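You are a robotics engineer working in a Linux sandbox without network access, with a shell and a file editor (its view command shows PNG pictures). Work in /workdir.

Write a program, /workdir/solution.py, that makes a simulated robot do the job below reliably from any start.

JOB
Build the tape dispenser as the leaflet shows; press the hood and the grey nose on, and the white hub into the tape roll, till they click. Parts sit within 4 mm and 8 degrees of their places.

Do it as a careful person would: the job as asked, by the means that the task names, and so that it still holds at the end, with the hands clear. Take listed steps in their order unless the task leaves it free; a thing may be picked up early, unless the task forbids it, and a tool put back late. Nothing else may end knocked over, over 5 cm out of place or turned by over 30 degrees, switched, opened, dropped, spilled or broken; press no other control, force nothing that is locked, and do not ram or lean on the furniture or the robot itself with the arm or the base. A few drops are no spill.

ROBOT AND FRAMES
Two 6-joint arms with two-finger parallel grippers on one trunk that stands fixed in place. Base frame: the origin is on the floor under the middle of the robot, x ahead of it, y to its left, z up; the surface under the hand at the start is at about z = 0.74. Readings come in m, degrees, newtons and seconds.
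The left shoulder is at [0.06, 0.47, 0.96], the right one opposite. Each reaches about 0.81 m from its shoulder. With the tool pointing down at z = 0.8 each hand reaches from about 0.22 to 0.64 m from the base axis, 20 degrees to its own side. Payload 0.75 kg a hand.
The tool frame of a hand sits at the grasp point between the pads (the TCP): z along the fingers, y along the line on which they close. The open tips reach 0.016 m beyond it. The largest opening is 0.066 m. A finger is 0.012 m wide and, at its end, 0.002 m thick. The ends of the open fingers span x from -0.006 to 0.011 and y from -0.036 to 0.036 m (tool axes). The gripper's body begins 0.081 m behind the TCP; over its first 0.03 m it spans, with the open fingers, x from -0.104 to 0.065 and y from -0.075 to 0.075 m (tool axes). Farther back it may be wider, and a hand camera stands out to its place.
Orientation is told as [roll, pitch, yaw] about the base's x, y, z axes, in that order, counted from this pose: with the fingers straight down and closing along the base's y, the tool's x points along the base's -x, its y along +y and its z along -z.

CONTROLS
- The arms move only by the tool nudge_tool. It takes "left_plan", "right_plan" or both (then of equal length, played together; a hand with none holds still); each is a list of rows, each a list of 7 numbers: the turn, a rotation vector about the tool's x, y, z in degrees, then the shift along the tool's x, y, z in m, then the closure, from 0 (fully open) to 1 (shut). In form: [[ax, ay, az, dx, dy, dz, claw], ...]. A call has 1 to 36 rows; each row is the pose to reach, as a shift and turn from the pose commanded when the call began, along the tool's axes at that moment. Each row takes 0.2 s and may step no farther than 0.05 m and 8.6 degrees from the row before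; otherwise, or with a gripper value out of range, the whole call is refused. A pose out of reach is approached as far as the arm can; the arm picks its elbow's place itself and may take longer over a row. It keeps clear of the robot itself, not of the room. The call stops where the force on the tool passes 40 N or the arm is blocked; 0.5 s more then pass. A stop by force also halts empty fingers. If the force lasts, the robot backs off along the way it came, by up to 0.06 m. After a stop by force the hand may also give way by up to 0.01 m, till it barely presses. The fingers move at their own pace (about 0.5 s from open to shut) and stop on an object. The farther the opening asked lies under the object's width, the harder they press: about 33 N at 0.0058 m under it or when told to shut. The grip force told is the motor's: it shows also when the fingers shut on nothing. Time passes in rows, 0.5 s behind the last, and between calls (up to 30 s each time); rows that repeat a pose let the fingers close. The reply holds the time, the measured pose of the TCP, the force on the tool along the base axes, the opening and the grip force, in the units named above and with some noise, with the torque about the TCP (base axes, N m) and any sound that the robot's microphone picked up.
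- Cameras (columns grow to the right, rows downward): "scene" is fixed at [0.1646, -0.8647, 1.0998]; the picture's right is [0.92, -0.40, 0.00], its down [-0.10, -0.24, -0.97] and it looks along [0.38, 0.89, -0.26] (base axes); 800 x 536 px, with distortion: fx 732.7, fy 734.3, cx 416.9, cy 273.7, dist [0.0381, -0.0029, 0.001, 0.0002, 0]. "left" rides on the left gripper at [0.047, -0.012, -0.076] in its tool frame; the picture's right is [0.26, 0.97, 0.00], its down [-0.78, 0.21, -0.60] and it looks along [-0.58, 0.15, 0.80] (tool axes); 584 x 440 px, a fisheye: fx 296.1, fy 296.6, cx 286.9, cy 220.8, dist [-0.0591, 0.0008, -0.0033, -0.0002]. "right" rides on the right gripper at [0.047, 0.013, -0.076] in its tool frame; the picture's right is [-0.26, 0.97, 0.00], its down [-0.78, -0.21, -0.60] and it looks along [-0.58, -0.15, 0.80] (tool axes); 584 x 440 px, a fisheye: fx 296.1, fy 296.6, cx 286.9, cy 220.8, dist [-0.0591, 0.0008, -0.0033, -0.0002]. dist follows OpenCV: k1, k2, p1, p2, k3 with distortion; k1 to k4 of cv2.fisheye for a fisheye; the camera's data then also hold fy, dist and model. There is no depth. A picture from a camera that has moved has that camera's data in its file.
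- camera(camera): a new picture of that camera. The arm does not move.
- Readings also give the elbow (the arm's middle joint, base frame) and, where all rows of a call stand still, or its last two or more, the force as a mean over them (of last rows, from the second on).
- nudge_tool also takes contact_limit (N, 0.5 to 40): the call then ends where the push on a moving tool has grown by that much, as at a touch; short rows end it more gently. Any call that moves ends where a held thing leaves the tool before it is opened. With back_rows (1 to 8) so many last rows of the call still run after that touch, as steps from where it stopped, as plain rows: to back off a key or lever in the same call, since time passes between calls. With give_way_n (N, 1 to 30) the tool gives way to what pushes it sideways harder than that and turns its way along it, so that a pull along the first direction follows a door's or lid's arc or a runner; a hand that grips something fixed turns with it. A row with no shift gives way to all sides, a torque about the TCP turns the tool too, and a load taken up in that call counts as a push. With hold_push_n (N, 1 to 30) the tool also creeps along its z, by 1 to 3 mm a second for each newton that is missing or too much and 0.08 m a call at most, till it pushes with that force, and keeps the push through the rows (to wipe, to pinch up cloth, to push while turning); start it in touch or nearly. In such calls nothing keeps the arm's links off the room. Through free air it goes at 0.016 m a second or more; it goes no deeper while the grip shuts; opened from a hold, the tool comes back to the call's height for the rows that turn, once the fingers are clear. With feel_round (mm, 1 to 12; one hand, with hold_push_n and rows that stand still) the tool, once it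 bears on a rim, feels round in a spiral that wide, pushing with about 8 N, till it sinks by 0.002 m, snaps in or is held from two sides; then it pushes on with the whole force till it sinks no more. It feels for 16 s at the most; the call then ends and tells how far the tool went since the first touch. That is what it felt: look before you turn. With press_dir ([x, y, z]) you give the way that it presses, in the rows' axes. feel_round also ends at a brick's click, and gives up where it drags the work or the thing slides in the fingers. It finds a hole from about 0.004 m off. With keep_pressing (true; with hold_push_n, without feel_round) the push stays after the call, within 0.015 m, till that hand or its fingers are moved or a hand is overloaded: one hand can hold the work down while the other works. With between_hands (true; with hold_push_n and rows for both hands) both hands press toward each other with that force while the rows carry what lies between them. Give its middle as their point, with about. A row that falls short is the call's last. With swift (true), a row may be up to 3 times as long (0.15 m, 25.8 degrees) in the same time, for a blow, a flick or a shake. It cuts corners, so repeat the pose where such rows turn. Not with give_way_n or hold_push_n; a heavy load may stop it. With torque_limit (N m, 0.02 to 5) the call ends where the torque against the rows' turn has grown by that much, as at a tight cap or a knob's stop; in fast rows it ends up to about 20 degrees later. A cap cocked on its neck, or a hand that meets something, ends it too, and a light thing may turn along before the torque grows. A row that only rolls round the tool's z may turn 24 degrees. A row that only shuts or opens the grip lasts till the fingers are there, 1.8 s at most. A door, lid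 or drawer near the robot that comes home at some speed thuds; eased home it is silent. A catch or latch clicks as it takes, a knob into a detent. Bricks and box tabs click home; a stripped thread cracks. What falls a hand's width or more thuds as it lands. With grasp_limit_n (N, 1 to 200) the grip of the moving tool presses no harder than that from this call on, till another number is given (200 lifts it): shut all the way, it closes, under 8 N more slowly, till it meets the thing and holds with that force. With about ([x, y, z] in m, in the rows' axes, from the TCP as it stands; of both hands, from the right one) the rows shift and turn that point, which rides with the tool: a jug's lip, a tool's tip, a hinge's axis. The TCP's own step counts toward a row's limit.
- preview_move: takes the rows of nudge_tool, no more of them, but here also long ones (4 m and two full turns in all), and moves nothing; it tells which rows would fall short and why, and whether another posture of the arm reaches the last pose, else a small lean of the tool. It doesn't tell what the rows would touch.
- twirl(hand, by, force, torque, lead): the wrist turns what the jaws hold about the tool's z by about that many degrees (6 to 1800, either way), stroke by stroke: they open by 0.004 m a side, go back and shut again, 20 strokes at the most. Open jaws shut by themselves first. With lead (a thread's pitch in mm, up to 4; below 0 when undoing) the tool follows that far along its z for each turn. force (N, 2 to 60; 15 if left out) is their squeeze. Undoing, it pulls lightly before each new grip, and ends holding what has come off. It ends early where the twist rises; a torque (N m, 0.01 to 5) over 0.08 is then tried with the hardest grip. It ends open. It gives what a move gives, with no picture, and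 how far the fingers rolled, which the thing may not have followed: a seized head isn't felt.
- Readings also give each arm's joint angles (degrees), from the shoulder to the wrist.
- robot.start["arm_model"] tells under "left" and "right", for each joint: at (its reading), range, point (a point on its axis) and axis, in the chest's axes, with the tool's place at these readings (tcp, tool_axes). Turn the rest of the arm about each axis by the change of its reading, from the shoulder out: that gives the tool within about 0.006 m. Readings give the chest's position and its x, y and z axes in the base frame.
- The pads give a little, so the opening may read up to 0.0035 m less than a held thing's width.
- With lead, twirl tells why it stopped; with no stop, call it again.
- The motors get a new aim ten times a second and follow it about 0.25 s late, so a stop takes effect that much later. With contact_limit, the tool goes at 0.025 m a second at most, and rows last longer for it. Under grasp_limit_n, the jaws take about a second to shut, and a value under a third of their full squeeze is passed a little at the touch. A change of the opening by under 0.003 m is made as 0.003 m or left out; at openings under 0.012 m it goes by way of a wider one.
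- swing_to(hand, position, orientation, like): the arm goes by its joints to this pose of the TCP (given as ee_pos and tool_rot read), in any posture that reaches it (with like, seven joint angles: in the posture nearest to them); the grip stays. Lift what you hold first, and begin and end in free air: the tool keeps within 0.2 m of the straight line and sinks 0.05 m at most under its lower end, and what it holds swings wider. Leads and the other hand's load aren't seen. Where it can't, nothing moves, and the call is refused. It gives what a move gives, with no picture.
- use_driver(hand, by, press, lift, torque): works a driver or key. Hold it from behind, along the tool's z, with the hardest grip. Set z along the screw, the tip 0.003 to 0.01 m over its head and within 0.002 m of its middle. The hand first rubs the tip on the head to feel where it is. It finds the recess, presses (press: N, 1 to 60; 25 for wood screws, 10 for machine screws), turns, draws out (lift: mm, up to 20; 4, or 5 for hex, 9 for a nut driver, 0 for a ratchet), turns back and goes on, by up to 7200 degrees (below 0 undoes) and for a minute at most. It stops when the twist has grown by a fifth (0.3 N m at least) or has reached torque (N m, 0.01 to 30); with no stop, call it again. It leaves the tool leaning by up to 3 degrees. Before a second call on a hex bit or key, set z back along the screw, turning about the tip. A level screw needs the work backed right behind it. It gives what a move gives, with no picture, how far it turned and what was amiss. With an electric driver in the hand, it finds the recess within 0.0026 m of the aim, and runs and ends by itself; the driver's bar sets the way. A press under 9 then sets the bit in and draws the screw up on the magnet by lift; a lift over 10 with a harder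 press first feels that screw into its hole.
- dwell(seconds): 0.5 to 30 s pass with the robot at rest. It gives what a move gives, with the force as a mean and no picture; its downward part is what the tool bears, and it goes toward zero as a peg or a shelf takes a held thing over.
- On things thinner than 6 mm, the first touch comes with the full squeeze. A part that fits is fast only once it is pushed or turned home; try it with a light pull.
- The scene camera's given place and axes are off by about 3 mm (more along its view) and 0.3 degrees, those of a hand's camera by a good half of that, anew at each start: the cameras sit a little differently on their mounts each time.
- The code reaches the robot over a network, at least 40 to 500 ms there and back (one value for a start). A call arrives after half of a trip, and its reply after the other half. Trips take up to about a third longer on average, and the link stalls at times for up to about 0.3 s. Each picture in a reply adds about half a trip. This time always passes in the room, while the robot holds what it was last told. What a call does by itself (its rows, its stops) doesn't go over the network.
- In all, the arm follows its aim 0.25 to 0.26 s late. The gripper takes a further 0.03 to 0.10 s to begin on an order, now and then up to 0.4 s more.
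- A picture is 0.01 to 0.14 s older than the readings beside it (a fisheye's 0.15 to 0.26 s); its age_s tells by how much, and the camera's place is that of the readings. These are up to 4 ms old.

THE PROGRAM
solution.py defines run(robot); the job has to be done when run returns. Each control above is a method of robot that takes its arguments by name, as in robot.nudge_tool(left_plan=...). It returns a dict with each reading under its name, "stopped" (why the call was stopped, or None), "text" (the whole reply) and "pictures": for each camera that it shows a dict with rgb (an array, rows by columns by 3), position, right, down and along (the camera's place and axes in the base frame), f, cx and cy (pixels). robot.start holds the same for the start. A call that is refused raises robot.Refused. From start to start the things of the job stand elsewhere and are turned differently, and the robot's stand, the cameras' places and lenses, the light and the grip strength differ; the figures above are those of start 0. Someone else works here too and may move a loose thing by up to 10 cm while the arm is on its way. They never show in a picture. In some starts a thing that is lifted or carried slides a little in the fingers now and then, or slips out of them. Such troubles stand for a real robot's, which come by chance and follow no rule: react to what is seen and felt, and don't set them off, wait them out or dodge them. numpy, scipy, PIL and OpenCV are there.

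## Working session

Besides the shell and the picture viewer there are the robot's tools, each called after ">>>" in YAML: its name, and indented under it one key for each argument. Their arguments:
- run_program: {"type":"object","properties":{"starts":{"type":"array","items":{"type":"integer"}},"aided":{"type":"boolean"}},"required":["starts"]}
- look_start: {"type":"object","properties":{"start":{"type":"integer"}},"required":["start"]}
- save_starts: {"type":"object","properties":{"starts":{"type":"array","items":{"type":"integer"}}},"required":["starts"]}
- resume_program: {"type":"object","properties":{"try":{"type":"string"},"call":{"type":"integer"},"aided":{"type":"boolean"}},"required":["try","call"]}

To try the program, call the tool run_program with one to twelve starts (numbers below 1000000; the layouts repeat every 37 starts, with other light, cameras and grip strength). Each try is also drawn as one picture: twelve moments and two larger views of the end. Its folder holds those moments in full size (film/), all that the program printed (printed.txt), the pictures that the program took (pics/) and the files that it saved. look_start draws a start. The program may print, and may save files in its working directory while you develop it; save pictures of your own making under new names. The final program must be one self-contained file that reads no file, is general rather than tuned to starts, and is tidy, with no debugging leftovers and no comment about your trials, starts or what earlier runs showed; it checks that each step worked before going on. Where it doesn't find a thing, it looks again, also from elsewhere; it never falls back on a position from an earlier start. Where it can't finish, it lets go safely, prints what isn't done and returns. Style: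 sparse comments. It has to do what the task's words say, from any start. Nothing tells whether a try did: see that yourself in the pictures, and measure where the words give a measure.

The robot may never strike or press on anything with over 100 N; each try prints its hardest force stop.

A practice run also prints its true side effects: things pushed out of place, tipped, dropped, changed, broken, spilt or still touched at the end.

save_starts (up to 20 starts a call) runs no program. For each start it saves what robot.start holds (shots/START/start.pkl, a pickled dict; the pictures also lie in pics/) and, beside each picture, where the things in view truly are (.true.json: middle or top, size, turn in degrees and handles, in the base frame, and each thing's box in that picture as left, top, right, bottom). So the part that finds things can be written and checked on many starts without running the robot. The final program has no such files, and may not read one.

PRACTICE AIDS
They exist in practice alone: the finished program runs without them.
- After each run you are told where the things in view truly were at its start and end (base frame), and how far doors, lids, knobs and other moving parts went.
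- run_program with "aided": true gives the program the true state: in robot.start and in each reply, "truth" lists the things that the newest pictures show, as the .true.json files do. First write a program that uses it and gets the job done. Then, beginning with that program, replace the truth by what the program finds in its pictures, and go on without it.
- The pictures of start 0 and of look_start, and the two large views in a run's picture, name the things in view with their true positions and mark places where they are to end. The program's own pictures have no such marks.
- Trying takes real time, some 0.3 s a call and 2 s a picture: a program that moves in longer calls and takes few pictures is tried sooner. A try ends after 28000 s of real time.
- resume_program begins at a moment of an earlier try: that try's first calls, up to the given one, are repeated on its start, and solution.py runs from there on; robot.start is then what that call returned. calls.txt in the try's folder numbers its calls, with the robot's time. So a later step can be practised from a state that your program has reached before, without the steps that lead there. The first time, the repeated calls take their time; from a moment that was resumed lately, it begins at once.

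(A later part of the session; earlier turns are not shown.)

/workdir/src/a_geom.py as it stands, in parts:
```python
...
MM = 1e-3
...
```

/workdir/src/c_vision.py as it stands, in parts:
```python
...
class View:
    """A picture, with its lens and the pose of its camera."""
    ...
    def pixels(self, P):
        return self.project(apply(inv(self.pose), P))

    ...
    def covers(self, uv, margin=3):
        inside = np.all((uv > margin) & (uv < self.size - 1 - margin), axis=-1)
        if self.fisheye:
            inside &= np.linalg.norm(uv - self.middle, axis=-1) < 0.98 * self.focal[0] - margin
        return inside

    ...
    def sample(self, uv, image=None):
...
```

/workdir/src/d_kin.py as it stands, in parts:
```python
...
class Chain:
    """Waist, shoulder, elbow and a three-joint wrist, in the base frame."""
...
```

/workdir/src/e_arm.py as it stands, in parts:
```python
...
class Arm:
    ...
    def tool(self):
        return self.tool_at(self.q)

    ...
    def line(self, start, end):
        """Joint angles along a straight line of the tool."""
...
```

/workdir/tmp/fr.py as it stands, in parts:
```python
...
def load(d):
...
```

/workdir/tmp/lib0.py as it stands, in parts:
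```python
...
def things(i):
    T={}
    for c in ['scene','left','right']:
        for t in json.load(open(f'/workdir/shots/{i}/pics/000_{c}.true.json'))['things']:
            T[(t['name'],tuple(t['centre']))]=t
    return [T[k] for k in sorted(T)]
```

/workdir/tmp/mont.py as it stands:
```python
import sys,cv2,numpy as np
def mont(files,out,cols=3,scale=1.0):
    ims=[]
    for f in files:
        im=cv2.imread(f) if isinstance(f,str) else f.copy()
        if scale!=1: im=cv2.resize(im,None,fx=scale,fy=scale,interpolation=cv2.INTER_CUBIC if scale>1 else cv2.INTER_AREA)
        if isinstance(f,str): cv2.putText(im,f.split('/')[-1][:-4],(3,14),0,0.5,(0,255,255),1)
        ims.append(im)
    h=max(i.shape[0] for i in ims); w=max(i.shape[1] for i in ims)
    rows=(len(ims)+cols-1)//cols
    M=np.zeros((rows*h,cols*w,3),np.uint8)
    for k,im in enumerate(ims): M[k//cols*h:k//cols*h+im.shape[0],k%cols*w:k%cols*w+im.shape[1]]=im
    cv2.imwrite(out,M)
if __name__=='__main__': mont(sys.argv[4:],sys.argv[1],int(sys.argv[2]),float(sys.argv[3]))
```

```bash
cd /workdir && sed -n 61,85p runs/014_start16/trace.txt | cut -c1-200; echo ....; grep -v "TROUBLE the right arm was stopped\|Trying again, as the right arm was\|route 5\.\|route 4\." runs/014_start23/trace.txt | sed -n 13,60p | cut -c1-200
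```

```text
#112/p23   grip 0.84 113  [-0.14 -0.    0.02 -0.03 -0.01 -0.07] loc 0.85 gap 0.0395
#112/p23 weight route 2.4 1 [('left', 40, False, 'seat', 45)]
#116/p24   grip 0.52 179  [ 0.13 -0.05 -0.25  0.17 -0.3  -0.06] loc 0.58 gap 0.0395
#118/p25   grip 0.55 179 SLID [-0.13  0.5   1.16  1.11 -1.51  1.22] loc 0.55 gap 0.0395
#118/p25   hover [-0.64 -0.33 14.16  1.63 -1.05 -0.1 ] foot [0.33 0.22] servo [-0.84  0.12 -3.09]
#119/p25   sunk [ 0.25 -0.7   9.68 -0.08 -0.16 -0.29] [ 7.26 -4.36 -0.3 ] 
#120/p25   sunk [ 0.14 -0.02  0.2  -0.08 -0.16 -0.08] [-6.76  4.55  4.2 ] 
#123/p26   confirm 0.4 116 [ 0.13 -0.28 -0.63  0.41 -0.3   0.33] loc 0.6
Trying again, as the weight is not where it was.
#123/p26 TROUBLE the weight is not where it was
#131/p28  inspect weight 2 (np.float64(0.84), 0.54, 226, array([ 0.54, -0.14,  0.21, -0.88, -0.15,  0.07]))
#135/p30 survey right 0.186 0.41 1
#135/p30 weight candidates [(np.float64(0.54), 0.14, array([-259., -144.,   11.])), (np.float64(0.3), 0.12, array([-278.,  210.,    9.])), (np.float64(0.29), 0.15, array([-276.,  151.,   11.]))]
#137/p31 survey right 0.102 0.273 1
#137/p31 weight candidates [(np.float64(0.22), 0.09, array([-282.,  -12.,    9.])), (np.float64(0.54), 0.14, array([-259., -144.,   11.])), (np.float64(0.23), 0.2, array([-112.,   31.,   18.]))]
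#140/p32 survey right 0.067 0.208 1
#140/p32 weight candidates [(np.float64(0.22), 0.09, array([-282.,  -12.,    9.])), (np.float64(0.61), 0.24, array([-262., -263.,   11.])), (np.float64(0.22), 0.23, array([-101.,   49.,   12.]))]
#146/p34  inspect weight 2 (np.float64(0.43), 0.11, 351, array([ -5.77,  -0.42,  -7.48, -68.33,  70.4 ,  69.77]))
#148/p35 survey right 0.063 0.158 1
#148/p35 weight candidates [(np.float64(0.31), 0.17, array([-261., -270.,    9.])), (np.float64(0.25), 0.15, array([-275., -451.,   11.])), (np.float64(0.36), 0.13, array([-290.,  377.,    3.]))]
#152/p36 survey right 0.043 0.123 1
#152/p36 weight candidates [(np.float64(0.31), 0.17, array([-261., -270.,    9.])), (np.float64(0.26), 0.06, array([-290.,   -9.,   11.])), (np.float64(0.25), 0.15, array([-275., -451.,   11.]))]
#154/p37 survey right 0.029 0.098 1
#154/p37 weight candidates [(np.float64(0.31), 0.17, array([-261., -270.,    9.])), (np.float64(0.2), 0.14, array([-135.,   54.,   12.])), (np.float64(0.29), 0.18, array([-109.,   41.,   13.]))]
#157/p38 survey right 0.029 0.076 1
....
#27/p9 weight route 14.5 0 [('right', 34, True, 'board', 55), ('left', 24, False, 'seat', 40)]
#31/p10   confirm 0.89 166 [ 0.17 -0.    0.08 -0.01 -0.19 -0.28] loc 0.7
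#34/p11   at grasp [-0.2  -0.28  0.37  0.14  0.02 -0.03]
#35/p11   askew True 0.0237
#36/p12   grip 0.83 103  [-1.92  2.34  2.49  2.45  0.06  1.84] loc 0.63 gap 0.0237
#39/p12 weight route 2.7 1 [('right', 24, False, 'seat', 55)]
#43/p12 weight route 2.7 1 [('right', 24, False, 'seat', 55)]
#47/p12 weight route 2.7 1 [('right', 24, False, 'seat', 55)]
#51/p12 weight route 2.7 1 [('right', 24, False, 'seat', 55)]
#55/p12 weight route 2.7 1 [('right', 24, False, 'seat', 55)]
#59/p12 weight route 2.7 1 [('right', 24, False, 'seat', 55)]
#63/p12 weight route 2.7 1 [('right', 24, False, 'seat', 55)]
#67/p12 weight route 2.7 1 [('right', 24, False, 'seat', 55)]
#71/p12 weight route 2.7 1 [('right', 24, False, 'seat', 55)]
#75/p12 weight route 2.7 1 [('right', 24, False, 'seat', 55)]
#80/p13   grip 0.88 105 SLID [-0.04  0.33 -0.8  -1.7  -4.22 -1.49] loc 0.74 gap 0.0237
#82/p14   grip 0.69 119  [-0.23 -0.03  0.09 -0.13  0.04  0.07] loc 0.62 gap 0.0237
#82/p14   hover [ 0.33 -1.61 17.68 -0.52  0.02 -0.31] foot [0.39 1.88] servo [-0.31 -1.71 -1.74]
#84/p15   grip 0.77 118  [-0.05 -0.02  0.08 -0.05  0.01 -0.02] loc 0.64 gap 0.0237
#84/p15   hover [ 0.23 -0.79 17.86 -0.15  0.25 -0.06] foot [0.16 0.86] servo [-0.42 -0.95 -1.04]
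#85/p15   sunk [ 1.12  1.45 14.15  0.29 -0.2  -0.07] [-14.6 -21.    6. ] 
#86/p15   sunk [ 0.32  1.51  0.6   0.65 -2.44  0.58] [-7.57 -8.72  9.6 ] 
#87/p15   sunk [-0.77 -0.78  0.68  0.12  0.03 -0.03] [ -9.5 -15.   -0.1] 
#90/p16   confirm 0.64 96 [-0.81 -0.15  0.16 -0.22  0.07 -0.61] loc 0.74
#90/p16  seated [ 0.03 -0.55  0.16 -0.22  0.07 -0.51] False
#98/p18  inspect weight 2 (np.float64(1.32), 0.86, 346, array([  -0.09,    0.03,    0.16,  119.8 , -134.32,    0.04]))
#98/p18 weight route 7.6 0 [('left', 24, False, 'board', 20), ('left', 40, False, 'seat', 40)]
#103/p19   confirm 0.96 137 [-0.04  0.09  0.06  0.16 -0.05  0.04] loc 0.74
#106/p20   at grasp [ 0.71  0.65 -0.53  0.11  0.11  0.25]
#108/p21   grip 0.84 200  [ 0.38  0.08 -0.43  0.02  0.11 -0.22] loc 0.67 gap 0.0237
#110/p22   grip 0.86 162  [ 0.02  0.   -0.06 -0.03 -0.01 -0.08] loc 0.66 gap 0.0237
#114/p23   grip 0.81 193  [ 0.03  0.01  0.02 -0.04 -0.    0.09] loc 0.73 gap 0.0237
#119/p24   confirm 0.85 144 [ 0.3   1.02 -0.03  0.16 -0.18 -0.01] loc 0.63
#119/p24 weight route 2.4 0 [('left', 40, False, 'seat', 40)]
#123/p25   confirm 0.78 144 [-0.12  0.29  0.29 -0.22  0.49 -0.15] loc 0.7
#126/p26   at grasp [ 1.13 -1.72  0.13  0.21  0.05  0.36]
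#130/p27   at grasp [ 1.29 -1.24  0.75 -0.1  -0.12  0.11]
#132/p28   grip 0.85 120 SLID [0.51 0.06 0.18 1.02 5.16 0.23] loc 0.67 gap 0.0397
#134/p29   grip 0.85 163  [ 0.02 -0.    0.12  0.04  0.24 -0.07] loc 0.69 gap 0.0397
#134/p29 weight route 2.4 1 [('left', 40, False, 'seat', 35)]
#139/p30   grip 0.84 120 SLID [-1.17  0.6   0.93 -1.27 -4.79 -0.4 ] loc 0.58 gap 0.0397
#141/p31   grip 0.66 120 SLID [-0.55  0.35  0.31 -2.02 -1.38 -1.39] loc 0.48 gap 0.0397
#141/p31   hover [-1.74  0.78 16.71  1.79  3.1  -0.33] foot [2.82 1.45] servo [-1.5   0.41 -2.01]
#143/p32   grip 0.82 120 SLID [ 0.73 -0.16 -0.24  0.91  2.37  0.73] loc 0.53 gap 0.0397
#143/p32   hover [ 1.37 -1.16 21.09 -2.57 -1.12 -0.06] foot [1.74 1.99] servo [ 0.1  -0.44  1.94]
#145/p33   grip 0.36 171  [-0.24 -0.02 -0.21 -0.03 -0.06 -0.06] loc 0.53 gap 0.0397
#145/p33   hover [-0.27  0.73 18.1   0.26  0.19  0.13] foot [0.36 0.86] servo [-0.4   0.72 -0.55]
#146/p33   sunk [-0.79 -0.4  11.69 -0.21  0.5   0.55] [-11.1   6.4   4.9] 
```

```bash
cd /workdir && grep -v "TROUBLE the right arm was stopped\|Trying again, as the right arm was" runs/014_start0/trace.txt | grep -v " grip " | sed -n 28,125p | cut -c1-170
```

```text
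#77/p15   sunk [ 1.6   1.13 16.22  0.24 -0.42  0.1 ] [-16.19 -17.71   8.2 ] 
#78/p15   sunk [ 1.01  0.65 14.29  0.83 -1.7  -2.74] [-8.03 -4.21 10.9 ] 
#81/p16   hover [-1.03 -2.48 18.66 -0.12  0.04  0.12] foot [1.07 2.56] servo [-0.62 -3.02  0.13]
#83/p17   hover [-0.69 -1.08 18.56  0.01  0.14 -0.18] foot [0.78 1.14] servo [-0.46 -1.64 -0.26]
#84/p17   sunk [-1.6  -0.33  9.16  0.1   0.37 -0.08] [-10.5 -10.    3.5] 
#85/p17   sunk [-1.23  0.01  2.19  0.11  0.1   0.2 ] [-11.  -11.5   6.1] 
#88/p18   confirm 0.57 118 [-0.15 -0.15  0.18 -0.73 -0.02  0.33] loc 0.74
#88/p18  seated [ 0.33 -0.29  0.18 -0.73 -0.02  0.12] False
#98/p20  inspect weight 2 (np.float64(1.54), 0.92, 325, array([   0.06,   -0.03,    0.05,   96.5 , -151.93,    0.01]))
#98/p20 weight route 1.2 0 [('right', 40, False, 'seat', 20)]
#100/p21   confirm 0.96 103 [ 0.08 -0.01  0.82  0.06  0.13 -0.14] loc 0.71
#103/p22   at grasp [ 0.1   0.05  0.59  0.2   0.03 -0.04]
#107/p24 weight route 1.9 1 [('right', 40, False, 'seat', 19)]
#113/p26   hover [ 1.64  0.33 17.2  -0.64  0.28 -0.24] foot [1.6  0.21] servo [ 1.24  0.64 -1.05]
#115/p27   hover [-0.41 -0.48 17.67 -0.08  0.25 -0.24] foot [0.55 0.59] servo [-0.73 -0.04 -0.56]
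#116/p27   sunk [ 0.26  1.09 11.44  0.22 -0.06 -0.09] [-6.2 -4.4  3.5] 
#117/p27   sunk [ 0.46  0.41  0.51  0.09 -0.27  0.13] [6.4 2.2 3.5] 
#120/p28   confirm 0.84 110 [ 0.17  0.27  0.11 -0.18 -0.12 -0.74] loc 0.63
#120/p28  seated [ 0.52  0.63  0.11 -0.18 -0.12 -0.7 ] False
#127/p30  inspect hood 2 (np.float64(0.97), 0.73, 820, array([-0.03,  0.01, -0.25,  0.01, -0.01, -0.05]))
#127/p30 hood route 2.6 0 [('right', 48, False, 'seat', 20)]
#132/p31   confirm 0.81 408 [ 0.05  0.03 -0.18  0.25  0.06  0.17] loc 0.75
#135/p32   at grasp [ 0.53  0.37 -0.82  0.04 -0.1  -0.03]
#139/p34 hood route 1.3 1 [('right', 48, False, 'seat', 20)]
#146/p36   hover [-1.01 -2.49 20.66 -0.51  0.36  0.2 ] foot [1.26 2.76] servo [-2.03 -1.96 -1.81]
#148/p37   hover [ 1.65  0.36 22.04  0.1  -0.34  0.17] foot [1.87 0.47] servo [ 1.34  0.66 -0.05]
#150/p38   hover [ 1.39 -0.09 22.83 -0.28  0.02 -0.4 ] foot [1.6  0.36] servo [1.01 0.61 0.9 ]
#152/p39   hover [-1.92 -1.91 20.68 -0.5   0.51  0.09] foot [2.16 2.13] servo [-2.62 -1.46 -2.  ]
#154/p40   hover [ 1.96  0.79 22.93 -0.01 -0.56 -0.3 ] foot [2.33 0.91] servo [1.61 1.12 0.32]
#156/p41   hover [ 2.02 -0.03 23.46 -0.09 -0.36 -0.11] foot [2.21 0.11] servo [ 1.66 -0.05  1.34]
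#157/p41   sunk [-0.22  1.   12.93  0.17 -0.05  0.36] [-0.9 -1.9  4.5] 
#158/p41   sunk [ 0.28  1.37  1.57  0.26 -0.25  0.27] [9.5 4.4 8.5] 
#159/p41   press 3.5 [ 5.   1.1 12.2] [  0.08 -59.51  46.58] 
#160/p41   press 7.0 [17.2   9.31 13.6 ] [ -0.11 -59.61  46.59] 
#161/p41   press 10.5 [15.9   7.11 17.1 ] [ -0.31 -59.6   46.6 ] 
#162/p41   press 14.0 [-7.5 -3.8 18.2] [ -0.61 -59.89  46.6 ] 
#163/p41   press 17.5 [17.4   9.41 19.9 ] [ -0.9  -60.29  45.71] snap
#167/p42   confirm 0.69 451 [-0.04  0.06  0.04  0.11  0.38  0.05] loc 0.69
#167/p42  seated [ 0.11 -0.16  0.04  0.11  0.38 -0.04] True
#173/p44  inspect nose 2 (np.float64(1.44), 0.55, 375, array([-0.13,  0.15, -0.55, -0.  , -0.04, -0.44]))
#173/p44 nose route 3.8 0 [('right', 25, False, 'seat', 50)]
#177/p45   confirm 0.65 134 [-1.52  0.7  -0.33 -0.55 -2.12 -0.54] loc 0.71
#180/p46   at grasp [-0.97  0.85  0.25  0.03  0.06  0.1 ]
#184/p48 nose route 0.9 1 [('right', 25, False, 'seat', 47)]
#191/p50   hover [ 1.44 -0.39 15.92 -0.14 -0.5   0.22] foot [1.58 0.47] servo [ 0.85 -0.03  1.57]
#193/p51   hover [ 0.33 -0.75 13.47 -0.03  0.3  -0.23] foot [0.3 0.8] servo [ 0.02 -0.53 -0.18]
#194/p51   sunk [-0.67  0.84  5.72  0.19  0.13 -0.13] [6.4 0.2 4.2] 
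#195/p51   sunk [-0.48  0.81 -0.46 -0.21  0.17 -0.06] [-21.7   -5.71   5.3 ] 
#196/p51   press 3.5 [-10.1  -1.7   8. ] [ -1.17 -84.27  65.85] 
#197/p51   press 7.0 [ 4.6  2.6 10.4] [ -1.06 -84.29  65.55] 
#198/p51   press 10.5 [ 7.5  2.6 16.4] [ -0.55 -84.4   65.48] 
#199/p51   press 14.0 [ 1.9  1.4 18.4] [ -0.64 -84.38  64.81] snap
#203/p52   confirm 0.75 121 [ 0.52  0.17 -0.94 -0.11 -0.16  0.27] loc 0.7
#203/p52  seated [ 0.1   0.05 -0.94 -0.11 -0.16  0.11] True
#203/p52 roller route 2.9 0 [('right', 14, False, 'seat', 20)]
#208/p53   confirm 0.68 61 [ 0.   -0.04 -0.32 -0.   -0.06 -0.02] loc 0.68
#211/p54   at grasp [-0.39  1.81  0.56 -0.11 -0.25  0.27]
#215/p55   at grasp [-1.16  0.54 -0.67  0.15 -0.16  0.24]
#219/p57 roller route 0.9 1 [('right', 14, False, 'seat', 22)]
#225/p59   hover [ 0.19  0.11 14.46  0.    0.05  0.31] foot [0.22 0.18] servo [0.6  0.98 1.75]
#226/p59   sunk [-0.37  0.5   4.7  -0.   -0.09  0.01] [5.6 4.4 6.3] 
#227/p59   sunk [-0.76  1.15  4.1  -0.   -0.18 -0.13] [-14.7  -11.51   2.8 ] 
#230/p60   confirm 0.71 50 [-0.28  0.04 -0.03 -0.   -0.02  0.54] loc 0.73
#230/p60  seated [-0.51  0.23 -0.03 -0.   -0.02  0.48] False
#230/p60 side plate route 3.9 0 [('left', 6, False, 'seat', 50)]
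#234/p61   confirm 0.58 233 [ 0.35 -1.99 -0.37 -0.36 -0.17  0.17] loc 0.6
#237/p62   at grasp [-0.47 -2.52 -0.09  0.14 -0.18  0.1 ]
#241/p63   at grasp [ 0.38  0.64 -0.35 -0.03 -0.23 -0.02]
#245/p65 side plate route 2.8 1 [('left', 6, False, 'seat', 50)]
#251/p67   hover [-3.98 -1.8  16.39 -0.27  0.47  0.13] foot [4.4 2. ] servo [-2.85  0.11 -2.37]
#253/p68   hover [-2.16  0.84 16.21  0.4   0.25  0.18] foot [2.47 1.13] servo [-1.58  0.62 -1.84]
#255/p69   hover [-0.51 -0.49 19.   -0.32  0.13 -0.12] foot [0.69 0.73] servo [ 0.64 -0.5   0.88]
#256/p69   sunk [ 1.3  -0.7  13.18 -0.53 -0.2   0.08] [-0.6 -0.1  5.4] 
#257/p69   sunk [ 4.59 -1.86 -0.65 -1.82 -0.09  1.23] [-1.97  1.08 11.59] 
#258/p69   sunk [ 0.77 -0.97 -0.53  0.19 -1.67 -0.5 ] [ 7.  -5.  -5.1] 
#261/p70   confirm 0.53 221 [ 0.13 -0.65 -0.16  0.17 -0.19  0.07] loc 0.62
#261/p70  seated [ 0.08 -1.88 -0.16  0.17 -0.19 -0.13] False
Trying again, as the side plate is out of reach.
#261/p70 TROUBLE the side plate is out of reach
#269/p72  inspect side plate 2 (np.float64(0.74), 0.67, 369, array([-0.02,  0.  , -0.15, -0.02,  0.01, -0.08]))
#273/p74 survey left 0.131 0.296 1
#273/p74 side plate candidates [(np.float64(0.27), 0.12, array([-290.,    1.,   32.])), (np.float64(0.18), 0.09, array([-275.,  102.,   31.]))]
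#276/p75 survey left 0.076 0.208 1
#276/p75 side plate candidates [(np.float64(0.29), 0.08, array([-290.,   43.,   31.])), (np.float64(0.19), 0.07, array([-273.,  124.,   32.]))]
#278/p76 survey left 0.058 0.156 1
#278/p76 side plate candidates [(np.float64(0.29), 0.08, array([-290.,   43.,   31.])), (np.float64(0.18), 0.05, array([-295.,  151.,   31.]))]
#281/p77 survey left 0.044 0.122 1
#281/p77 side plate candidates [(np.float64(0.29), 0.08, array([-290.,   43.,   31.])), (np.float64(0.18), 0.05, array([-295.,  151.,   31.]))]
#285/p78 survey left 0.028 0.096 1
#285/p78 side plate candidates [(np.float64(0.35), 0.11, array([-287.,   67.,   32.]))]
#287/p79 survey left 0.023 0.08 1
#287/p79 side plate candidates [(np.float64(0.35), 0.11, array([-287.,   67.,   32.])), (np.float64(0.19), 0.06, array([-268.,  264.,   32.]))]
#290/p80 survey left 0.022 0.068 1
#290/p80 side plate candidates [(np.float64(0.35), 0.11, array([-287.,   67.,   32.])), (np.float64(0.19), 0.06, array([-268.,  264.,   32.]))]
#294/p81 survey left 0.017 0.058 1
#294/p81 side plate candidates [(np.float64(0.24), 0.06, array([-286.,   62.,   38.]))]
#298/p82 survey right 0.021 0.05 1
#298/p82 side plate candidates [(np.float64(0.24), 0.06, array([-286.,   62.,   38.]))]
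```

```bash
cd /workdir/tmp && cat > mv3.py <<'EOF'
from dev import *
d=glob.glob('../runs/'+sys.argv[1])[0]; D=pickle.load(open(d+'/log.pkl','rb')); st=D['start']; ch={s:Chain(st['arm_model'][s],st['chest position']) for s in('left','right')}
a,b=int(sys.argv[2]),int(sys.argv[3]); i0=0
for m in D['moves']:
    s=m['side']; c=ch[s]
    for i in range(i0,len(D['log'])):
        n,k,r=D['log'][i]
        if n=='nudge_tool' and s+'_plan' in k and np.abs(c.tool(m['q'])[:3,3]-r[s+'_ee_pos']).max()<1e-5: break
    else: continue
    i0=i+1
    if a<=i+1<=b: print(i+1,s[0],len(k[s+'_plan']),'q',np.degrees(m['q']).round(0),'way',m['way'],'run',np.degrees(m['run']).round(1),'q-goal',np.degrees(m['q']-m['goal']),'aim-q',np.degrees(m['aim']-m['q']))
print(np.degrees(ch['left'].crook),ch['left'].upper,ch['left'].fore,ch['left'].hand)
EOF
python3 mv3.py 014_start0 143 158; python3 mv3.py 014_start0 248 257; python3 mv3.py 014_start10 215 229;  python3 mv3.py 014_start0 72 85
```

```text
143 r 5 q [ 29.  53.  51.  18.  69. 112.] way [1 1 0 1 1 1] run [0.1 4.8 0.1 0.  0.4 0.2] q-goal [-0.01 -0.1  -0.2   0.07  0.14  0.1 ] aim-q [ 0.21 -0.31 -0.75  0.    0.15  0.21]
145 r 6 q [ 29.  54.  52.  18.  67. 111.] way [1 1 1 1 0 0] run [0.4 1.2 1.4 0.9 2.5 1. ] q-goal [ 0.02 -0.09  0.42 -0.34  0.24  0.22] aim-q [ 0.18 -0.26 -0.42  0.4  -0.58 -0.25]
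147 r 8 q [ 29.  54.  52.  18.  67. 111.] way [1 1 1 1 0 0] run [0.3 1.2 0.8 0.9 1.9 1. ] q-goal [-0.01  0.08 -0.09  0.09 -0.36 -0.26] aim-q [ 0.21 -0.38 -0.14  0.15 -0.12  0.12]
149 r 8 q [ 29.  54.  51.  18.  67. 112.] way [1 1 1 1 0 0] run [0.3 1.2 0.8 0.9 1.9 1. ] q-goal [ 0.07  0.14 -0.48 -0.24  0.17  0.54] aim-q [ 0.13 -0.49  0.3   0.44 -0.45 -0.54]
151 r 7 q [ 29.  54.  52.  18.  67. 111.] way [1 1 1 1 0 0] run [0.3 1.2 0.8 0.9 1.9 1. ] q-goal [ 0.04 -0.08  0.47 -0.17  0.25  0.07] aim-q [ 0.12 -0.34 -0.39  0.5  -0.63 -0.37]
153 r 8 q [ 29.  54.  51.  18.  67. 111.] way [1 1 1 1 0 0] run [0.3 1.2 0.8 0.9 1.9 1. ] q-goal [ 0.09  0.17 -0.4  -0.22 -0.19  0.12] aim-q [ 0.05 -0.55  0.22  0.64 -0.32 -0.46]
155 r 8 q [ 29.  55.  51.  18.  68. 111.] way [1 1 1 1 0 0] run [0.3 1.2 0.8 0.9 1.9 1. ] q-goal [-0.03  0.03 -0.32 -0.17 -0.    0.08] aim-q [ 0.12 -0.5   0.37  0.71 -0.4  -0.49]
157 r 3 q [ 29.  55.  51.  19.  67. 110.] way [1 1 1 1 0 0] run [0.  0.6 0.8 0.5 1.  0.6] q-goal [ 0.03  0.15 -0.13  0.21 -0.01 -0.41] aim-q [ 0.07 -0.64  0.36  0.43 -0.39 -0.04]
158 r 4 q [ 29.  56.  52.  19.  65. 110.] way [1 1 1 1 0 0] run [0.  1.1 0.5 0.  1.5 0.2] q-goal [ 0.05 -0.13 -0.08  0.17 -0.03 -0.3 ] aim-q [ 0.06 -0.37  0.31  0.21 -0.37 -0.15]
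11.230110476922963 0.30587593890334036 0.30001139978340824 0.19971802622697832
248 l 5 q [-35.  58.  49. -53.  52.  83.] way [1 1 0 1 1 0] run [0.2 5.4 0.7 0.1 0.4 0.2] q-goal [-0.07 -0.16 -0.28 -0.09  0.06  0.23] aim-q [ 0.21 -0.12 -1.25 -0.02  0.19 -0.58]
250 l 6 q [-35.  59.  50. -54.  51.  85.] way [1 1 1 0 0 1] run [0.3 2.3 0.5 1.1 1.  1.7] q-goal [-0.06 -0.13  0.81 -0.63 -0.06  0.67] aim-q [ 0.19 -0.07 -1.23  0.3   0.26 -0.89]
252 l 8 q [-35.  59.  50. -53.  51.  85.] way [1 1 1 0 0 1] run [0.3 1.5 0.5 1.1 1.  1.7] q-goal [-0.09 -0.1   0.33  0.39  0.02 -0.23] aim-q [ 0.26 -0.03 -1.2  -0.37  0.21 -0.36]
254 l 8 q [-35.  60.  50. -54.  51.  85.] way [1 1 1 0 0 1] run [0.3 1.5 0.5 1.1 1.  1.7] q-goal [ 0.05  0.23 -0.57  0.01  0.34 -0.22] aim-q [ 0.17 -0.31 -0.48 -0.21 -0.11 -0.24]
256 l 3 q [-35.  60.  50. -55.  50.  86.] way [1 1 1 0 0 1] run [0.  0.9 0.  0.1 0.7 0.6] q-goal [ 0.08 -0.19 -0.03 -0.54 -0.04  0.36] aim-q [ 0.14 -0.01 -1.    0.34  0.08 -0.7 ]
11.230110476922963 0.30587593890334036 0.30001139978340824 0.19971802622697832
216 l 7 q [ -47.   44.   68.  -14.   53. -125.] way [1 1 1 0 0 1] run [0.3 1.7 1.6 0.9 2.7 1.1] q-goal [ 0.26  0.22 -0.62  0.12  0.56  0.05] aim-q [ 0.03 -0.84  0.79 -0.57 -0.78  0.44]
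218 l 8 q [ -47.   43.   69.  -14.   53. -124.] way [1 1 1 0 0 1] run [0.3 1.3 1.  0.9 2.  1.1] q-goal [ 0.07  0.07 -0.03 -0.01 -0.22 -0.1 ] aim-q [ 0.07 -0.81  0.54 -0.5  -0.31  0.55]
220 l 8 q [ -47.   43.   69.  -14.   53. -124.] way [1 1 1 0 0 1] run [0.3 1.3 0.8 0.9 2.  1.1] q-goal [-0.02 -0.08  0.1   0.3  -0.02 -0.11] aim-q [ 0.12 -0.7   0.43 -0.8  -0.39  0.62]
222 l 7 q [ -47.   43.   69.  -14.   53. -124.] way [1 1 1 0 0 1] run [0.3 1.3 0.8 0.9 2.  1.1] q-goal [ 0.09 -0.03  0.09 -0.18 -0.02  0.33] aim-q [ 0.02 -0.7   0.38 -0.49 -0.38  0.24]
224 l 7 q [ -47.   43.   69.  -14.   53. -125.] way [1 1 1 0 0 1] run [0.3 1.3 0.9 0.9 2.  1.1] q-goal [ 0.01 -0.02 -0.06  0.06  0.01 -0.22] aim-q [ 0.05 -0.7   0.48 -0.63 -0.4   0.6 ]
226 l 7 q [ -47.   43.   69.  -14.   53. -124.] way [1 1 1 0 0 1] run [0.3 1.3 0.8 0.9 2.  1.1] q-goal [ 0.05  0.03 -0.17 -0.11  0.34  0.42] aim-q [ 0.01 -0.74  0.63 -0.5  -0.74  0.09]
228 l 3 q [ -47.   44.   70.  -15.   52. -124.] way [1 1 1 0 0 1] run [0.  0.5 1.  0.2 1.7 0. ] q-goal [ 0.08 -0.35  0.08 -0.28  0.05  0.19] aim-q [-0.01 -0.38  0.48 -0.27 -0.64  0.06]
229 l 4 q [ -47.   44.   70.  -15.   51. -124.] way [0 1 1 0 0 1] run [0.1 1.2 0.3 0.  1.2 0.3] q-goal [ 0.24 -1.29  0.05 -0.29  0.38 -0.31] aim-q [-0.6   0.56  0.51  0.03 -0.96  0.59]
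11.22761180865353 0.3058318819220782 0.29998434959177456 0.1997156478596507
73 r 8 q [ 49.  45.  87. -79.  39. 111.] way [1 1 1 0 0 1] run [0.3 2.  0.5 2.7 0.9 3.3] q-goal [ 0.05  0.14 -0.17  0.13  0.44  0.04] aim-q [ 0.04 -0.72  0.2  -1.   -0.39  0.29]
75 r 12 q [ 49.  44.  86. -76.  38. 106.] way [1 1 1 0 0 1] run [0.3 2.  0.5 2.3 0.9 2.9] q-goal [-0.08 -0.29  0.58 -1.03 -0.21  0.92] aim-q [ 0.14 -0.36 -0.47  0.08 -0.04 -0.6 ]
77 r 3 q [ 49.  45.  85. -76.  39. 106.] way [1 1 0 0 0 1] run [0.1 1.4 0.6 0.3 0.  0.8] q-goal [-0.03 -0.61 -0.06  0.09  0.06 -0.36] aim-q [ 0.13  0.11 -1.27 -0.46 -0.06  0.17]
79 r 5 q [ 49.  42.  86. -72.  39. 101.] way [0 0 1 1 0 0] run [0.8 3.6 1.3 4.2 2.  7.5] q-goal [-0.13 -0.89  0.41  0.85  0.2  -0.9 ] aim-q [-0.01 -2.63 -0.62 -0.94 -0.37  0.2 ]
80 r 7 q [ 49.  44.  86. -75.  39. 105.] way [1 1 1 0 0 1] run [0.3 2.8 0.5 3.  0.9 3.7] q-goal [-0.11 -0.32  0.64 -0.34  0.07  0.47] aim-q [ 0.24 -0.04 -1.07 -0.16 -0.31 -0.53]
82 r 9 q [ 49.  45.  85. -75.  39. 105.] way [1 1 1 0 0 1] run [0.3 2.  0.5 2.3 0.9 2.8] q-goal [-0.07 -0.15  0.27  0.15  0.03 -0.  ] aim-q [ 0.26 -0.04 -1.05 -0.47 -0.31 -0.32]
84 r 3 q [ 49.  46.  85. -76.  39. 106.] way [1 1 0 0 0 1] run [0.  1.3 0.4 1.5 0.3 1.6] q-goal [ 0.03 -0.21  0.23  0.58 -0.1  -0.3 ] aim-q [ 0.18  0.09 -1.76 -0.97 -0.17 -0.02]
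85 r 3 q [ 49.  47.  85. -77.  38. 108.] way [1 1 0 0 0 1] run [0.  1.5 0.5 1.9 0.2 2. ] q-goal [ 0.02 -0.58  0.5   0.17 -0.21 -0.21] aim-q [ 0.19  0.46 -2.01 -0.55 -0.04 -0.1 ]
11.230110476922963 0.30587593890334036 0.30001139978340824 0.19971802622697832
```

```bash
cd /workdir/tmp && cat > mv4.py <<'EOF'
from dev import *
rows=[]
for d in sorted(glob.glob('../runs/'+sys.argv[1])):
    M=pickle.load(open(d+'/log.pkl','rb')).get('moves',[])
    for i,m in enumerate(M):
        if not m['free'] or m['adrift']: continue
        for p in M[max(0,i-3):i][::-1]:
            if p['free'] and p['side']==m['side'] and np.abs(p['goal']-m['goal']).max()<0.02 and not p['adrift']:
                for j in range(6):
                    if p['way'][j]==m['way'][j]: rows.append((j,np.degrees(min(m['run'][j],p['run'][j])),np.degrees((m['aim']-m['q']-p['aim']+p['q'])[j])/2**.5,np.degrees(m['q'][2]),np.degrees((m['q']-m['goal'])[j]),m['way'][j]))
                break
R=np.array(rows)
for j in range(6):
    print('joint',j,end=': ')
    for lo,hi in((0,.45),(.45,.7),(.7,1.0),(1.0,1.5),(1.5,2.5),(2.5,99)):
        s=R[(R[:,0]==j)&(R[:,1]>=lo)&(R[:,1]<hi)]
        if len(s)>2: print('run%.1f-%.1f n%d sd %.2f/%.2f'%(lo,hi,len(s),np.sqrt((s[:,2]**2).mean()),np.sqrt((s[:,4]**2).mean())),end=' | ')
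    print()
for lo,hi in((0,56),(56,70),(70,85),(85,180)):
  for w in (0,1):
    s=R[(R[:,0]==2)&(R[:,3]>=lo)&(R[:,3]<hi)&(R[:,5]==w)]
    if len(s): print('elbow',lo,hi,w,len(s),np.sqrt((s[:,2]**2).mean()).round(2))
EOF
python3 mv4.py '01[34]*'
```

```text
joint 0: run0.0-0.5 n71 sd 0.08/0.11 | run0.5-0.7 n9 sd 0.07/0.10 | 
joint 1: run0.7-1.0 n5 sd 0.11/0.18 | run1.0-1.5 n40 sd 0.12/0.13 | run1.5-2.5 n37 sd 0.12/0.14 | run2.5-99.0 n14 sd 0.10/0.11 | 
joint 2: run0.0-0.5 n21 sd 0.17/0.22 | run0.5-0.7 n27 sd 0.25/0.31 | run0.7-1.0 n28 sd 0.23/0.26 | run1.0-1.5 n10 sd 0.23/0.33 | run2.5-99.0 n4 sd 0.28/0.44 | 
joint 3: run0.0-0.5 n16 sd 0.22/0.22 | run0.5-0.7 n23 sd 0.15/0.19 | run0.7-1.0 n35 sd 0.17/0.23 | run1.0-1.5 n9 sd 0.22/0.29 | run1.5-2.5 n11 sd 0.33/0.31 | 
joint 4: run0.0-0.5 n11 sd 0.19/0.15 | run0.7-1.0 n15 sd 0.18/0.21 | run1.0-1.5 n6 sd 0.28/0.31 | run1.5-2.5 n57 sd 0.23/0.26 | run2.5-99.0 n7 sd 0.22/0.25 | 
joint 5: run0.0-0.5 n15 sd 0.21/0.31 | run0.7-1.0 n25 sd 0.24/0.29 | run1.0-1.5 n33 sd 0.22/0.27 | run1.5-2.5 n18 sd 0.34/0.35 | run2.5-99.0 n4 sd 0.26/0.32 | 
elbow 0 56 0 3 0.3
elbow 0 56 1 9 0.38
elbow 56 70 0 9 0.24
elbow 56 70 1 28 0.2
elbow 70 85 0 2 0.16
elbow 70 85 1 16 0.26
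elbow 85 180 0 11 0.13
elbow 85 180 1 14 0.19
```

```bash
cd /workdir/tmp && cat tplan.py both.sh lib0.py; grep -v "TROUBLE the right arm was stopped\|Trying again, as the right arm was" ../runs/014_start23/trace.txt | sed -n '/#146/,/#175/p' | cut -c1-170
```

```text
from dev import *
from lib0 import things
P=pickle.load(open('startposes.pkl','rb')); rng=np.random.default_rng(0)
def setup(i):
    s=pickle.load(open(f'../shots/{i}/start.pkl','rb')); T=things(i); W=pose(np.r_[[t for t in T if t['name']=='dispenser base'][0]['centre'][:2],0.749])
    rb=types.SimpleNamespace(start=s); b=Bench(rb); b.arms=[Arm(rb,side,W) for side in PARKED]; V=[]
    for a in b.arms: a.q=a.chain.solve(PARKED[a.side])
    for c in('scene','left','right'):
        v=View(s['pictures'][c]); v.pose=P[i,c][0]; v.set_balance(b.things()); V.append(v)
    b.furniture=[(PLATFORM,inv(W)),(NEIGHBOURS,HERE)]
    b.find_leaflet(V); b.table_edge=0.24-W[0,3]
    ws=list(b.weights)
    for t in T:
        p=ws.pop() if 'iron' in t['name'] else b.hood if 'hood' in t['name'] else b.nose if 'nose' in t['name'] else None
        if p is None: continue
        c=np.array(t['centre'])-W[:3,3]; R=about_z((t['yaw']+90)*DEG); tilt=t['tilt']
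        if tilt>=80: R=R@QUARTER_X; tilt-=90
        out=-Y if c[1]<-0.305 and abs(c[0]+0.04)<0.125 else X*np.sign(c[0]); R=rot(np.cross(Z,out)*tilt*DEG)@R
        p.pose=pose(c-R@p.kind.middle,R)
    return b,W
def desc(r,part):
    out=[]; place=part.pose
    for arm,g,how,T in r.legs:
        a,c=place@g.tool,T@g.tool; place=T
        out.append(f"{arm.side[0].upper()}{g.width*1e3:.0f}{'' if g.turn is None else 's%.0f'%np.degrees(np.linalg.norm(g.turn))}:{np.degrees(np.arccos(-a[2,2])):.0f}>{np.degrees(np.arccos(-c[2,2])):.0f}{how[0]}")
    return f'{r.cost:.1f} '+','.join(out)
if __name__=='__main__':
  done=set()
  for i in map(int,sys.argv[2:]):
    b,W=setup(i); pl=Planner(b); t0=time.time(); line=f'{i} {W[:2,3]}'
    def do(p,seats):
        global line
        G=[S@pose(R=R) for S in seats for R in p.kind.same]; r=Route(b,p,G); r=r if r.legs else Route(b,p,G,1); r=r if r.legs or p not in b.weights else Route(b,p,G,0,True); line+=f' | {p.name[:2]} '+'E'*r.ease+desc(r,p); p.pose=r.legs[-1][3] if r.legs else seats[0]
    pockets=[at(0,-38,24),at(0,-70,24)]
    if sys.argv[1] in 'aw':
        for w in sorted(b.weights,key=lambda w:-min(np.linalg.norm(w.middle-apply(a.to_work,a.chain.shoulder)) for a in b.arms)):
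            do(w,pockets); pockets=[S for S in pockets if abs(S[1,3]-w.pose[1,3])>0.01]
        if sys.argv[1]=='a': do(b.hood,[at(0,-54,22)]); do(b.nose,[at(0,-72,60.5)])
    else:
        b.weights[0].pose,b.weights[1].pose=pockets; b.hood.pose=at(0,-54,22); b.nose.pose=at(0,-72,60.5)
        do(b.roller,[at(0,-38,58.25)]); slots=[at(x,42,47) for x in(-19,19)]
        for w in b.plates:
            do(w,slots); slots=[S for S in slots if abs(S[0,3]-w.pose[0,3])>0.01]
        do(b.hub,[b.roll.pose]); wheel=Part('wheel',b.kinds['wheel'],b.hub.pose); b.parts=b.parts[:-2]+[wheel]; do(wheel,[at(0,42,75,QUARTER_Y)])
    print(line,'%.0fs'%(time.time()-t0),flush=True)
#!/bin/bash
# both.sh script mode starts...: splits the starts over two processes
s=$1; m=$2; shift 2; a=(); b=(); i=0
for x in "$@"; do if (( i % 2 )); then b+=($x); else a+=($x); fi; i=$((i+1)); done
python3 $s $m ${a[@]} > a1.txt 2>&1 & python3 $s $m ${b[@]} > a2.txt 2>&1; wait; sort -s -n a1.txt a2.txt
import json,pickle,numpy as np
def things(i):
    T={}
    for c in ['scene','left','right']:
        for t in json.load(open(f'/workdir/shots/{i}/pics/000_{c}.true.json'))['things']:
            T[(t['name'],tuple(t['centre']))]=t
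    return [T[k] for k in sorted(T)]
#146/p33   sunk [-0.79 -0.4  11.69 -0.21  0.5   0.55] [-11.1   6.4   4.9] 
Trying again, as the left arm was stopped on its way.
#147/p33 TROUBLE the left arm was stopped on its way
#149/p33 weight route 1.5 1 [('left', 40, False, 'seat', 38)]
#152/p34   grip 0.82 120 SLID [ 0.03 -0.11  0.19  0.81 -0.89  0.56] loc 0.63 gap 0.0397
#154/p35   grip 0.66 120 SLID [-0.53  0.31  0.24 -1.76 -1.34 -1.31] loc 0.51 gap 0.0397
#154/p35   hover [-1.59  1.36 17.05  1.5   2.3  -0.05] foot [2.35 1.84] servo [-0.44  0.7   0.47]
#156/p36   grip 0.52 172  [ 0.05 -0.06 -0.29  0.01 -0.02  0.05] loc 0.53 gap 0.0397
#156/p36   hover [-0.1   0.54 19.68  0.17 -0.18 -0.01] foot [0.04 0.6 ] servo [-0.47 -0.2   1.26]
#157/p36   sunk [-1.36  0.37 10.36  0.11  0.33  0.03] [-24.9  14.7   6. ] 
#158/p36   sunk [-1.03  0.37 -1.29  0.21  0.32  0.16] [-15.5   9.3   3.7] 
#161/p37   confirm 0.41 116 [0.85 0.81 0.28 0.17 0.23 0.14] loc 0.57
Trying again, as the weight is not where it was.
#161/p37 TROUBLE the weight is not where it was
#169/p39  inspect weight 2 (np.float64(0.73), 0.44, 258, array([   0.81,    1.12,    0.26, -176.12,   -0.55,   -0.5 ]))
#173/p41 survey left 0.164 0.387 1
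#173/p41 weight candidates [(np.float64(0.87), 0.16, array([-262.,   -9.,   11.])), (np.float64(0.29), 0.2, array([-261.,  -50.,   11.]))]
#179/p43  inspect weight 1 (np.float64(0.35), 0.14, 150, array([ -0.17,  -1.6 ,  -8.2 , -69.55, -68.9 , -68.96]))
#181/p44 survey left 0.105 0.274 1
#181/p44 weight candidates [(np.float64(0.67), 0.4, array([-285.,  -22.,    3.])), (np.float64(0.36), 0.24, array([-287.,  248.,    9.]))]
#183/p45 survey left 0.074 0.202 1
#183/p45 weight candidates [(np.float64(0.67), 0.4, array([-285.,  -22.,    3.])), (np.float64(0.84), 0.43, array([-279., -112.,   11.])), (np.float64(0.28), 0.13, array(
#188/p47  inspect weight 1 (np.float64(0.53), 0.31, 147, array([-7.67,  5.04, -8.15, 89.87,  6.02, -7.23]))
#191/p48 survey left 0.053 0.148 1
#191/p48 weight candidates [(np.float64(0.67), 0.4, array([-285.,  -22.,    3.])), (np.float64(0.36), 0.14, array([-272., -115.,   11.])), (np.float64(0.91), 0.41, array(
#198/p50  inspect weight 1 (np.float64(0.62), 0.55, 160, array([ -4.13,   1.87,   5.26, -26.8 ,   0.55, 177.94]))
#201/p51 survey left 0.035 0.116 1
#201/p51 weight candidates [(np.float64(0.4), 0.29, array([-283.,  -21.,    1.])), (np.float64(0.5), 0.25, array([-271., -111.,   11.])), (np.float64(0.25), 0.11, array([
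#203/p52 survey left 0.031 0.098 1
#203/p52 weight candidates [(np.float64(0.36), 0.14, array([-267., -123.,    9.])), (np.float64(0.4), 0.29, array([-283.,  -21.,    1.])), (np.float64(0.25), 0.11, array(
#206/p53 survey left 0.022 0.076 1
#206/p53 weight candidates [(np.float64(0.36), 0.14, array([-267., -123.,    9.])), (np.float64(0.37), 0.15, array([-267.,   88.,    9.])), (np.float64(0.2), 0.17, array(
#209/p54 survey left 0.021 0.064 1
#209/p54 weight candidates [(np.float64(0.36), 0.15, array([-267., -128.,    9.])), (np.float64(0.37), 0.15, array([-267.,   88.,    9.])), (np.float64(0.2), 0.17, array(
#211/p55 survey left 0.017 0.047 1
#211/p55 weight candidates [(np.float64(0.36), 0.15, array([-267., -128.,    9.])), (np.float64(0.37), 0.15, array([-267.,   88.,    9.])), (np.float64(0.2), 0.17, array(
#213/p56 survey left 0.013 0.04 1
#213/p56 weight candidates [(np.float64(0.36), 0.15, array([-267., -128.,    9.])), (np.float64(0.37), 0.15, array([-267.,   88.,    9.])), (np.float64(0.2), 0.17, array(
#216/p57 survey left 0.013 0.036 1
#216/p57 weight candidates [(np.float64(0.36), 0.15, array([-267., -128.,    9.])), (np.float64(0.43), 0.09, array([-265.,   72.,   10.])), (np.float64(0.19), 0.1, array(
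#219/p58 survey left 0.009 0.03 1
#219/p58 weight candidates [(np.float64(0.36), 0.15, array([-267., -128.,    9.])), (np.float64(0.43), 0.09, array([-265.,   72.,   10.])), (np.float64(0.19), 0.1, array(
#222/p59 survey left 0.009 0.028 1
#222/p59 weight candidates [(np.float64(0.55), 0.2, array([-269., -137.,    3.])), (np.float64(0.5), 0.21, array([-261.,   38.,   15.])), (np.float64(0.46), 0.2, array([-
#225/p60 survey left 0.008 0.025 1
#225/p60 weight candidates [(np.float64(0.55), 0.2, array([-269., -137.,    3.])), (np.float64(0.5), 0.21, array([-261.,   38.,   15.])), (np.float64(0.46), 0.2, array([-
Traceback (most recent call last):
  File "solution.py", line 2107, in run
    job.build()
    ~~~~~~~~~^^
  File "solution.py", line 2099, in build
    self.install(parts, seats)
    ~~~~~~~~~~~~^^^^^^^^^^^^^^
  File "solution.py", line 2062, in install
    self.advance(part, [seat for seat in seats if all(p.seat is not seat for p in parts)])
    ~~~~~~~~~~~~^^^^^^^^^^^^^^^^^^^^^^^^^^^^^^^^^^^^^^^^^^^^^^^^^^^^^^^^^^^^^^^^^^^^^^^^^^
  File "solution.py", line 2038, in advance
    return self.finder.find(part, [seat.home(part, HERE if part.pose is None else part.pose) for seat in seats])
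           ~~~~~~~~~~~~~~~~^^^^^^^^^^^^^^^^^^^^^^^^^^^^^^^^^^^^^^^^^^^^^^^^^^^^^^^^^^^^^^^^^^^^^^^^^^^^^^^^^^^^^
  File "solution.py", line 1790, in find
    raise Failure(f"the {part.name} is not to be found")
<run_path>.Failure: the weight is not to be found
Stopping, as the weight is not to be found.
Not done: fitting the weight, fitting the hood, fitting the nose, fitting the roller, fitting the side plate, fitting the side plate, fitting the hub, fitting the hub wit
```

```bash
cd /workdir/tmp && timeout 560 python3 rp.py 014_start23 141 143 145 161 169 198
```

```text
(no output)
```

View /workdir/tmp/o.png

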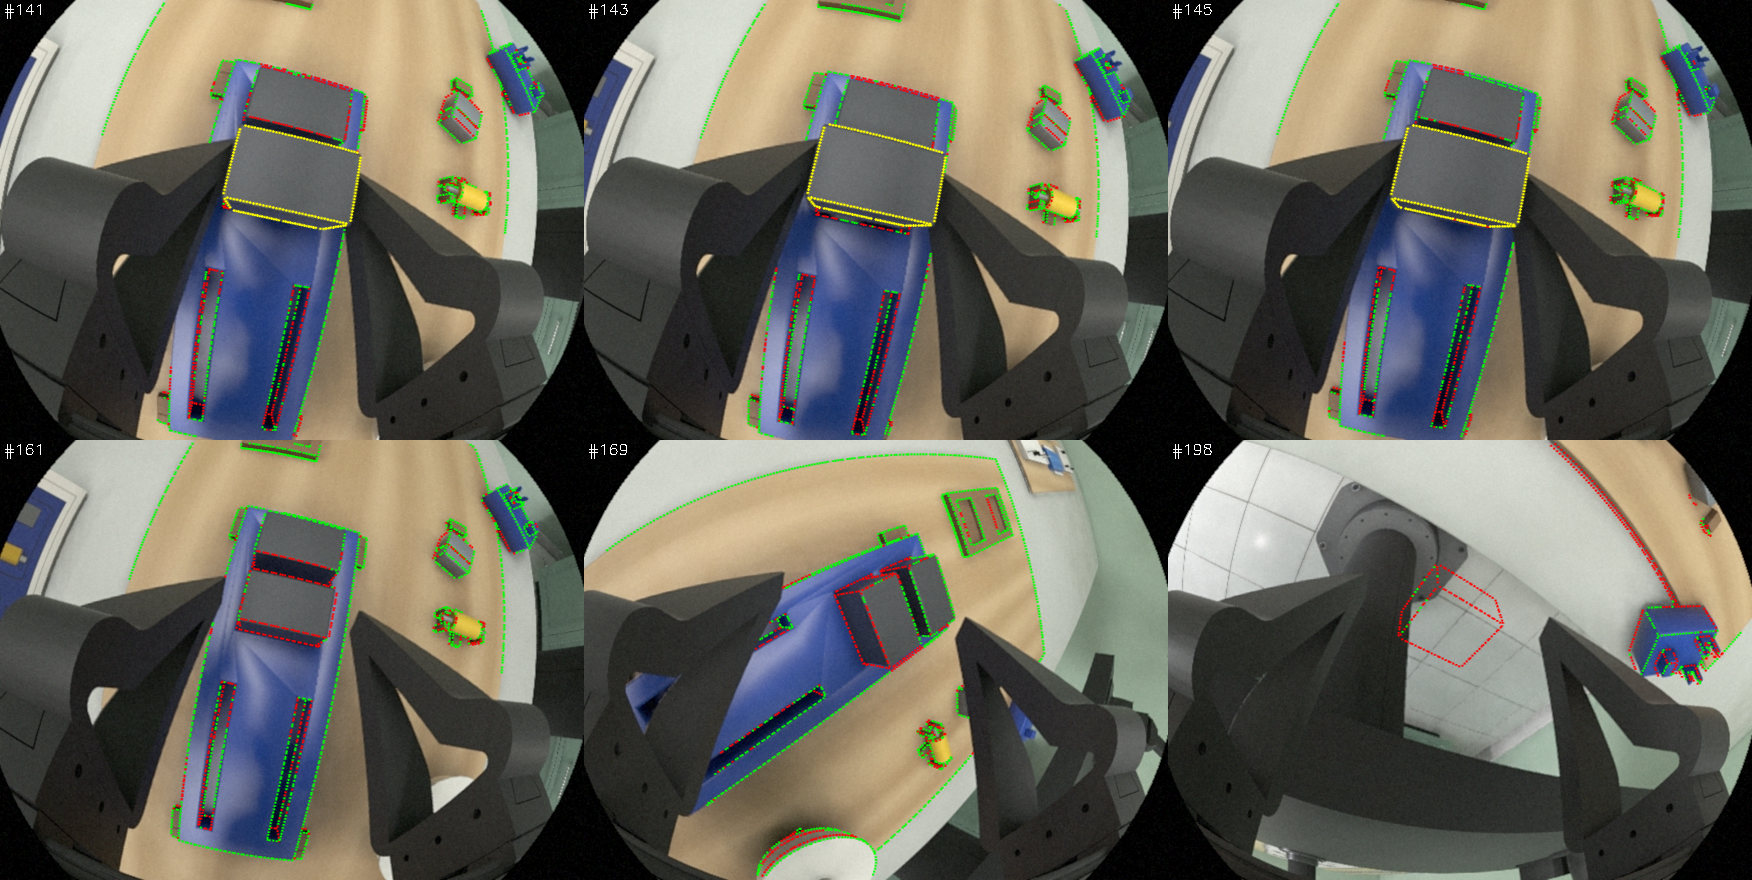

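```bash
cd /workdir/tmp && cat > edge.py <<'EOF'
from dev import *
from lib0 import things
P=pickle.load(open('startposes.pkl','rb')); ims=[]
bx={i:[t for t in things(i) if t['name']=='dispenser base'][0]['centre'] for i in range(37)}
print(sorted((round(c[0],3),i) for i,c in bx.items()))
print('min x of loose', sorted((round((t['centre'][0]-bx[i][0])*1e3),i,t['name'][:6]) for i in range(37) for t in things(i) if any(k in t['name'] for k in('iron','hood','nose')))[:8])
for i in map(int,sys.argv[1:]):
    s=pickle.load(open(f'../shots/{i}/start.pkl','rb')); v=View(s['pictures']['scene']); v.pose=P[i,'scene'][0]
    g=np.stack(np.meshgrid(np.arange(250,-400,-2),np.arange(500,-500,-2),[-9],indexing='ij'),-1)[:,:,0]*MM
    uv=v.pixels(g); im=(v.sample(uv)*v.covers(uv)[...,None]).astype(np.uint8)[...,::-1].copy()
    for x in(-200,-250,-300): cv2.line(im,(0,(250-x)//2),(40,(250-x)//2),(0,0,255)); cv2.line(im,(300,(250-x)//2),(340,(250-x)//2),(0,0,255)); cv2.putText(im,str(x),(42,(250-x)//2+4),0,0.4,(0,0,255))
    cv2.putText(im,f'{i} x={bx[i][0]:.3f}',(3,14),0,0.5,(0,255,255)); ims.append(im)
cv2.imwrite('o.png',np.vstack([np.hstack(ims[k:k+3]) for k in range(0,len(ims),3)]))
EOF
python3 edge.py 23 0 4 10 1 2 3 5 7
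```

```text
[(0.45, 4), (0.45, 10), (0.45, 12), (0.45, 14), (0.45, 17), (0.45, 28), (0.45, 30), (0.45, 31), (0.5, 1), (0.5, 3), (0.5, 5), (0.5, 6), (0.5, 7), (0.5, 8), (0.5, 11), (0.5, 13), (0.5, 15), (0.5, 19), (0.5, 21), (0.5, 22), (0.5, 25), (0.5, 27), (0.5, 32), (0.5, 33), (0.5, 34), (0.5, 35), (0.55, 0), (0.55, 2), (0.55, 9), (0.55, 16), (0.55, 18), (0.55, 20), (0.55, 23), (0.55, 24), (0.55, 26), (0.55, 29), (0.55, 36)]
min x of loose [(-214, 34, 'grey t'), (-213, 15, 'grey t'), (-213, 27, 'grey t'), (-212, 35, 'grey t'), (-210, 11, 'grey t'), (-209, 26, 'grey t'), (-205, 13, 'weight'), (-203, 3, 'grey t')]
```

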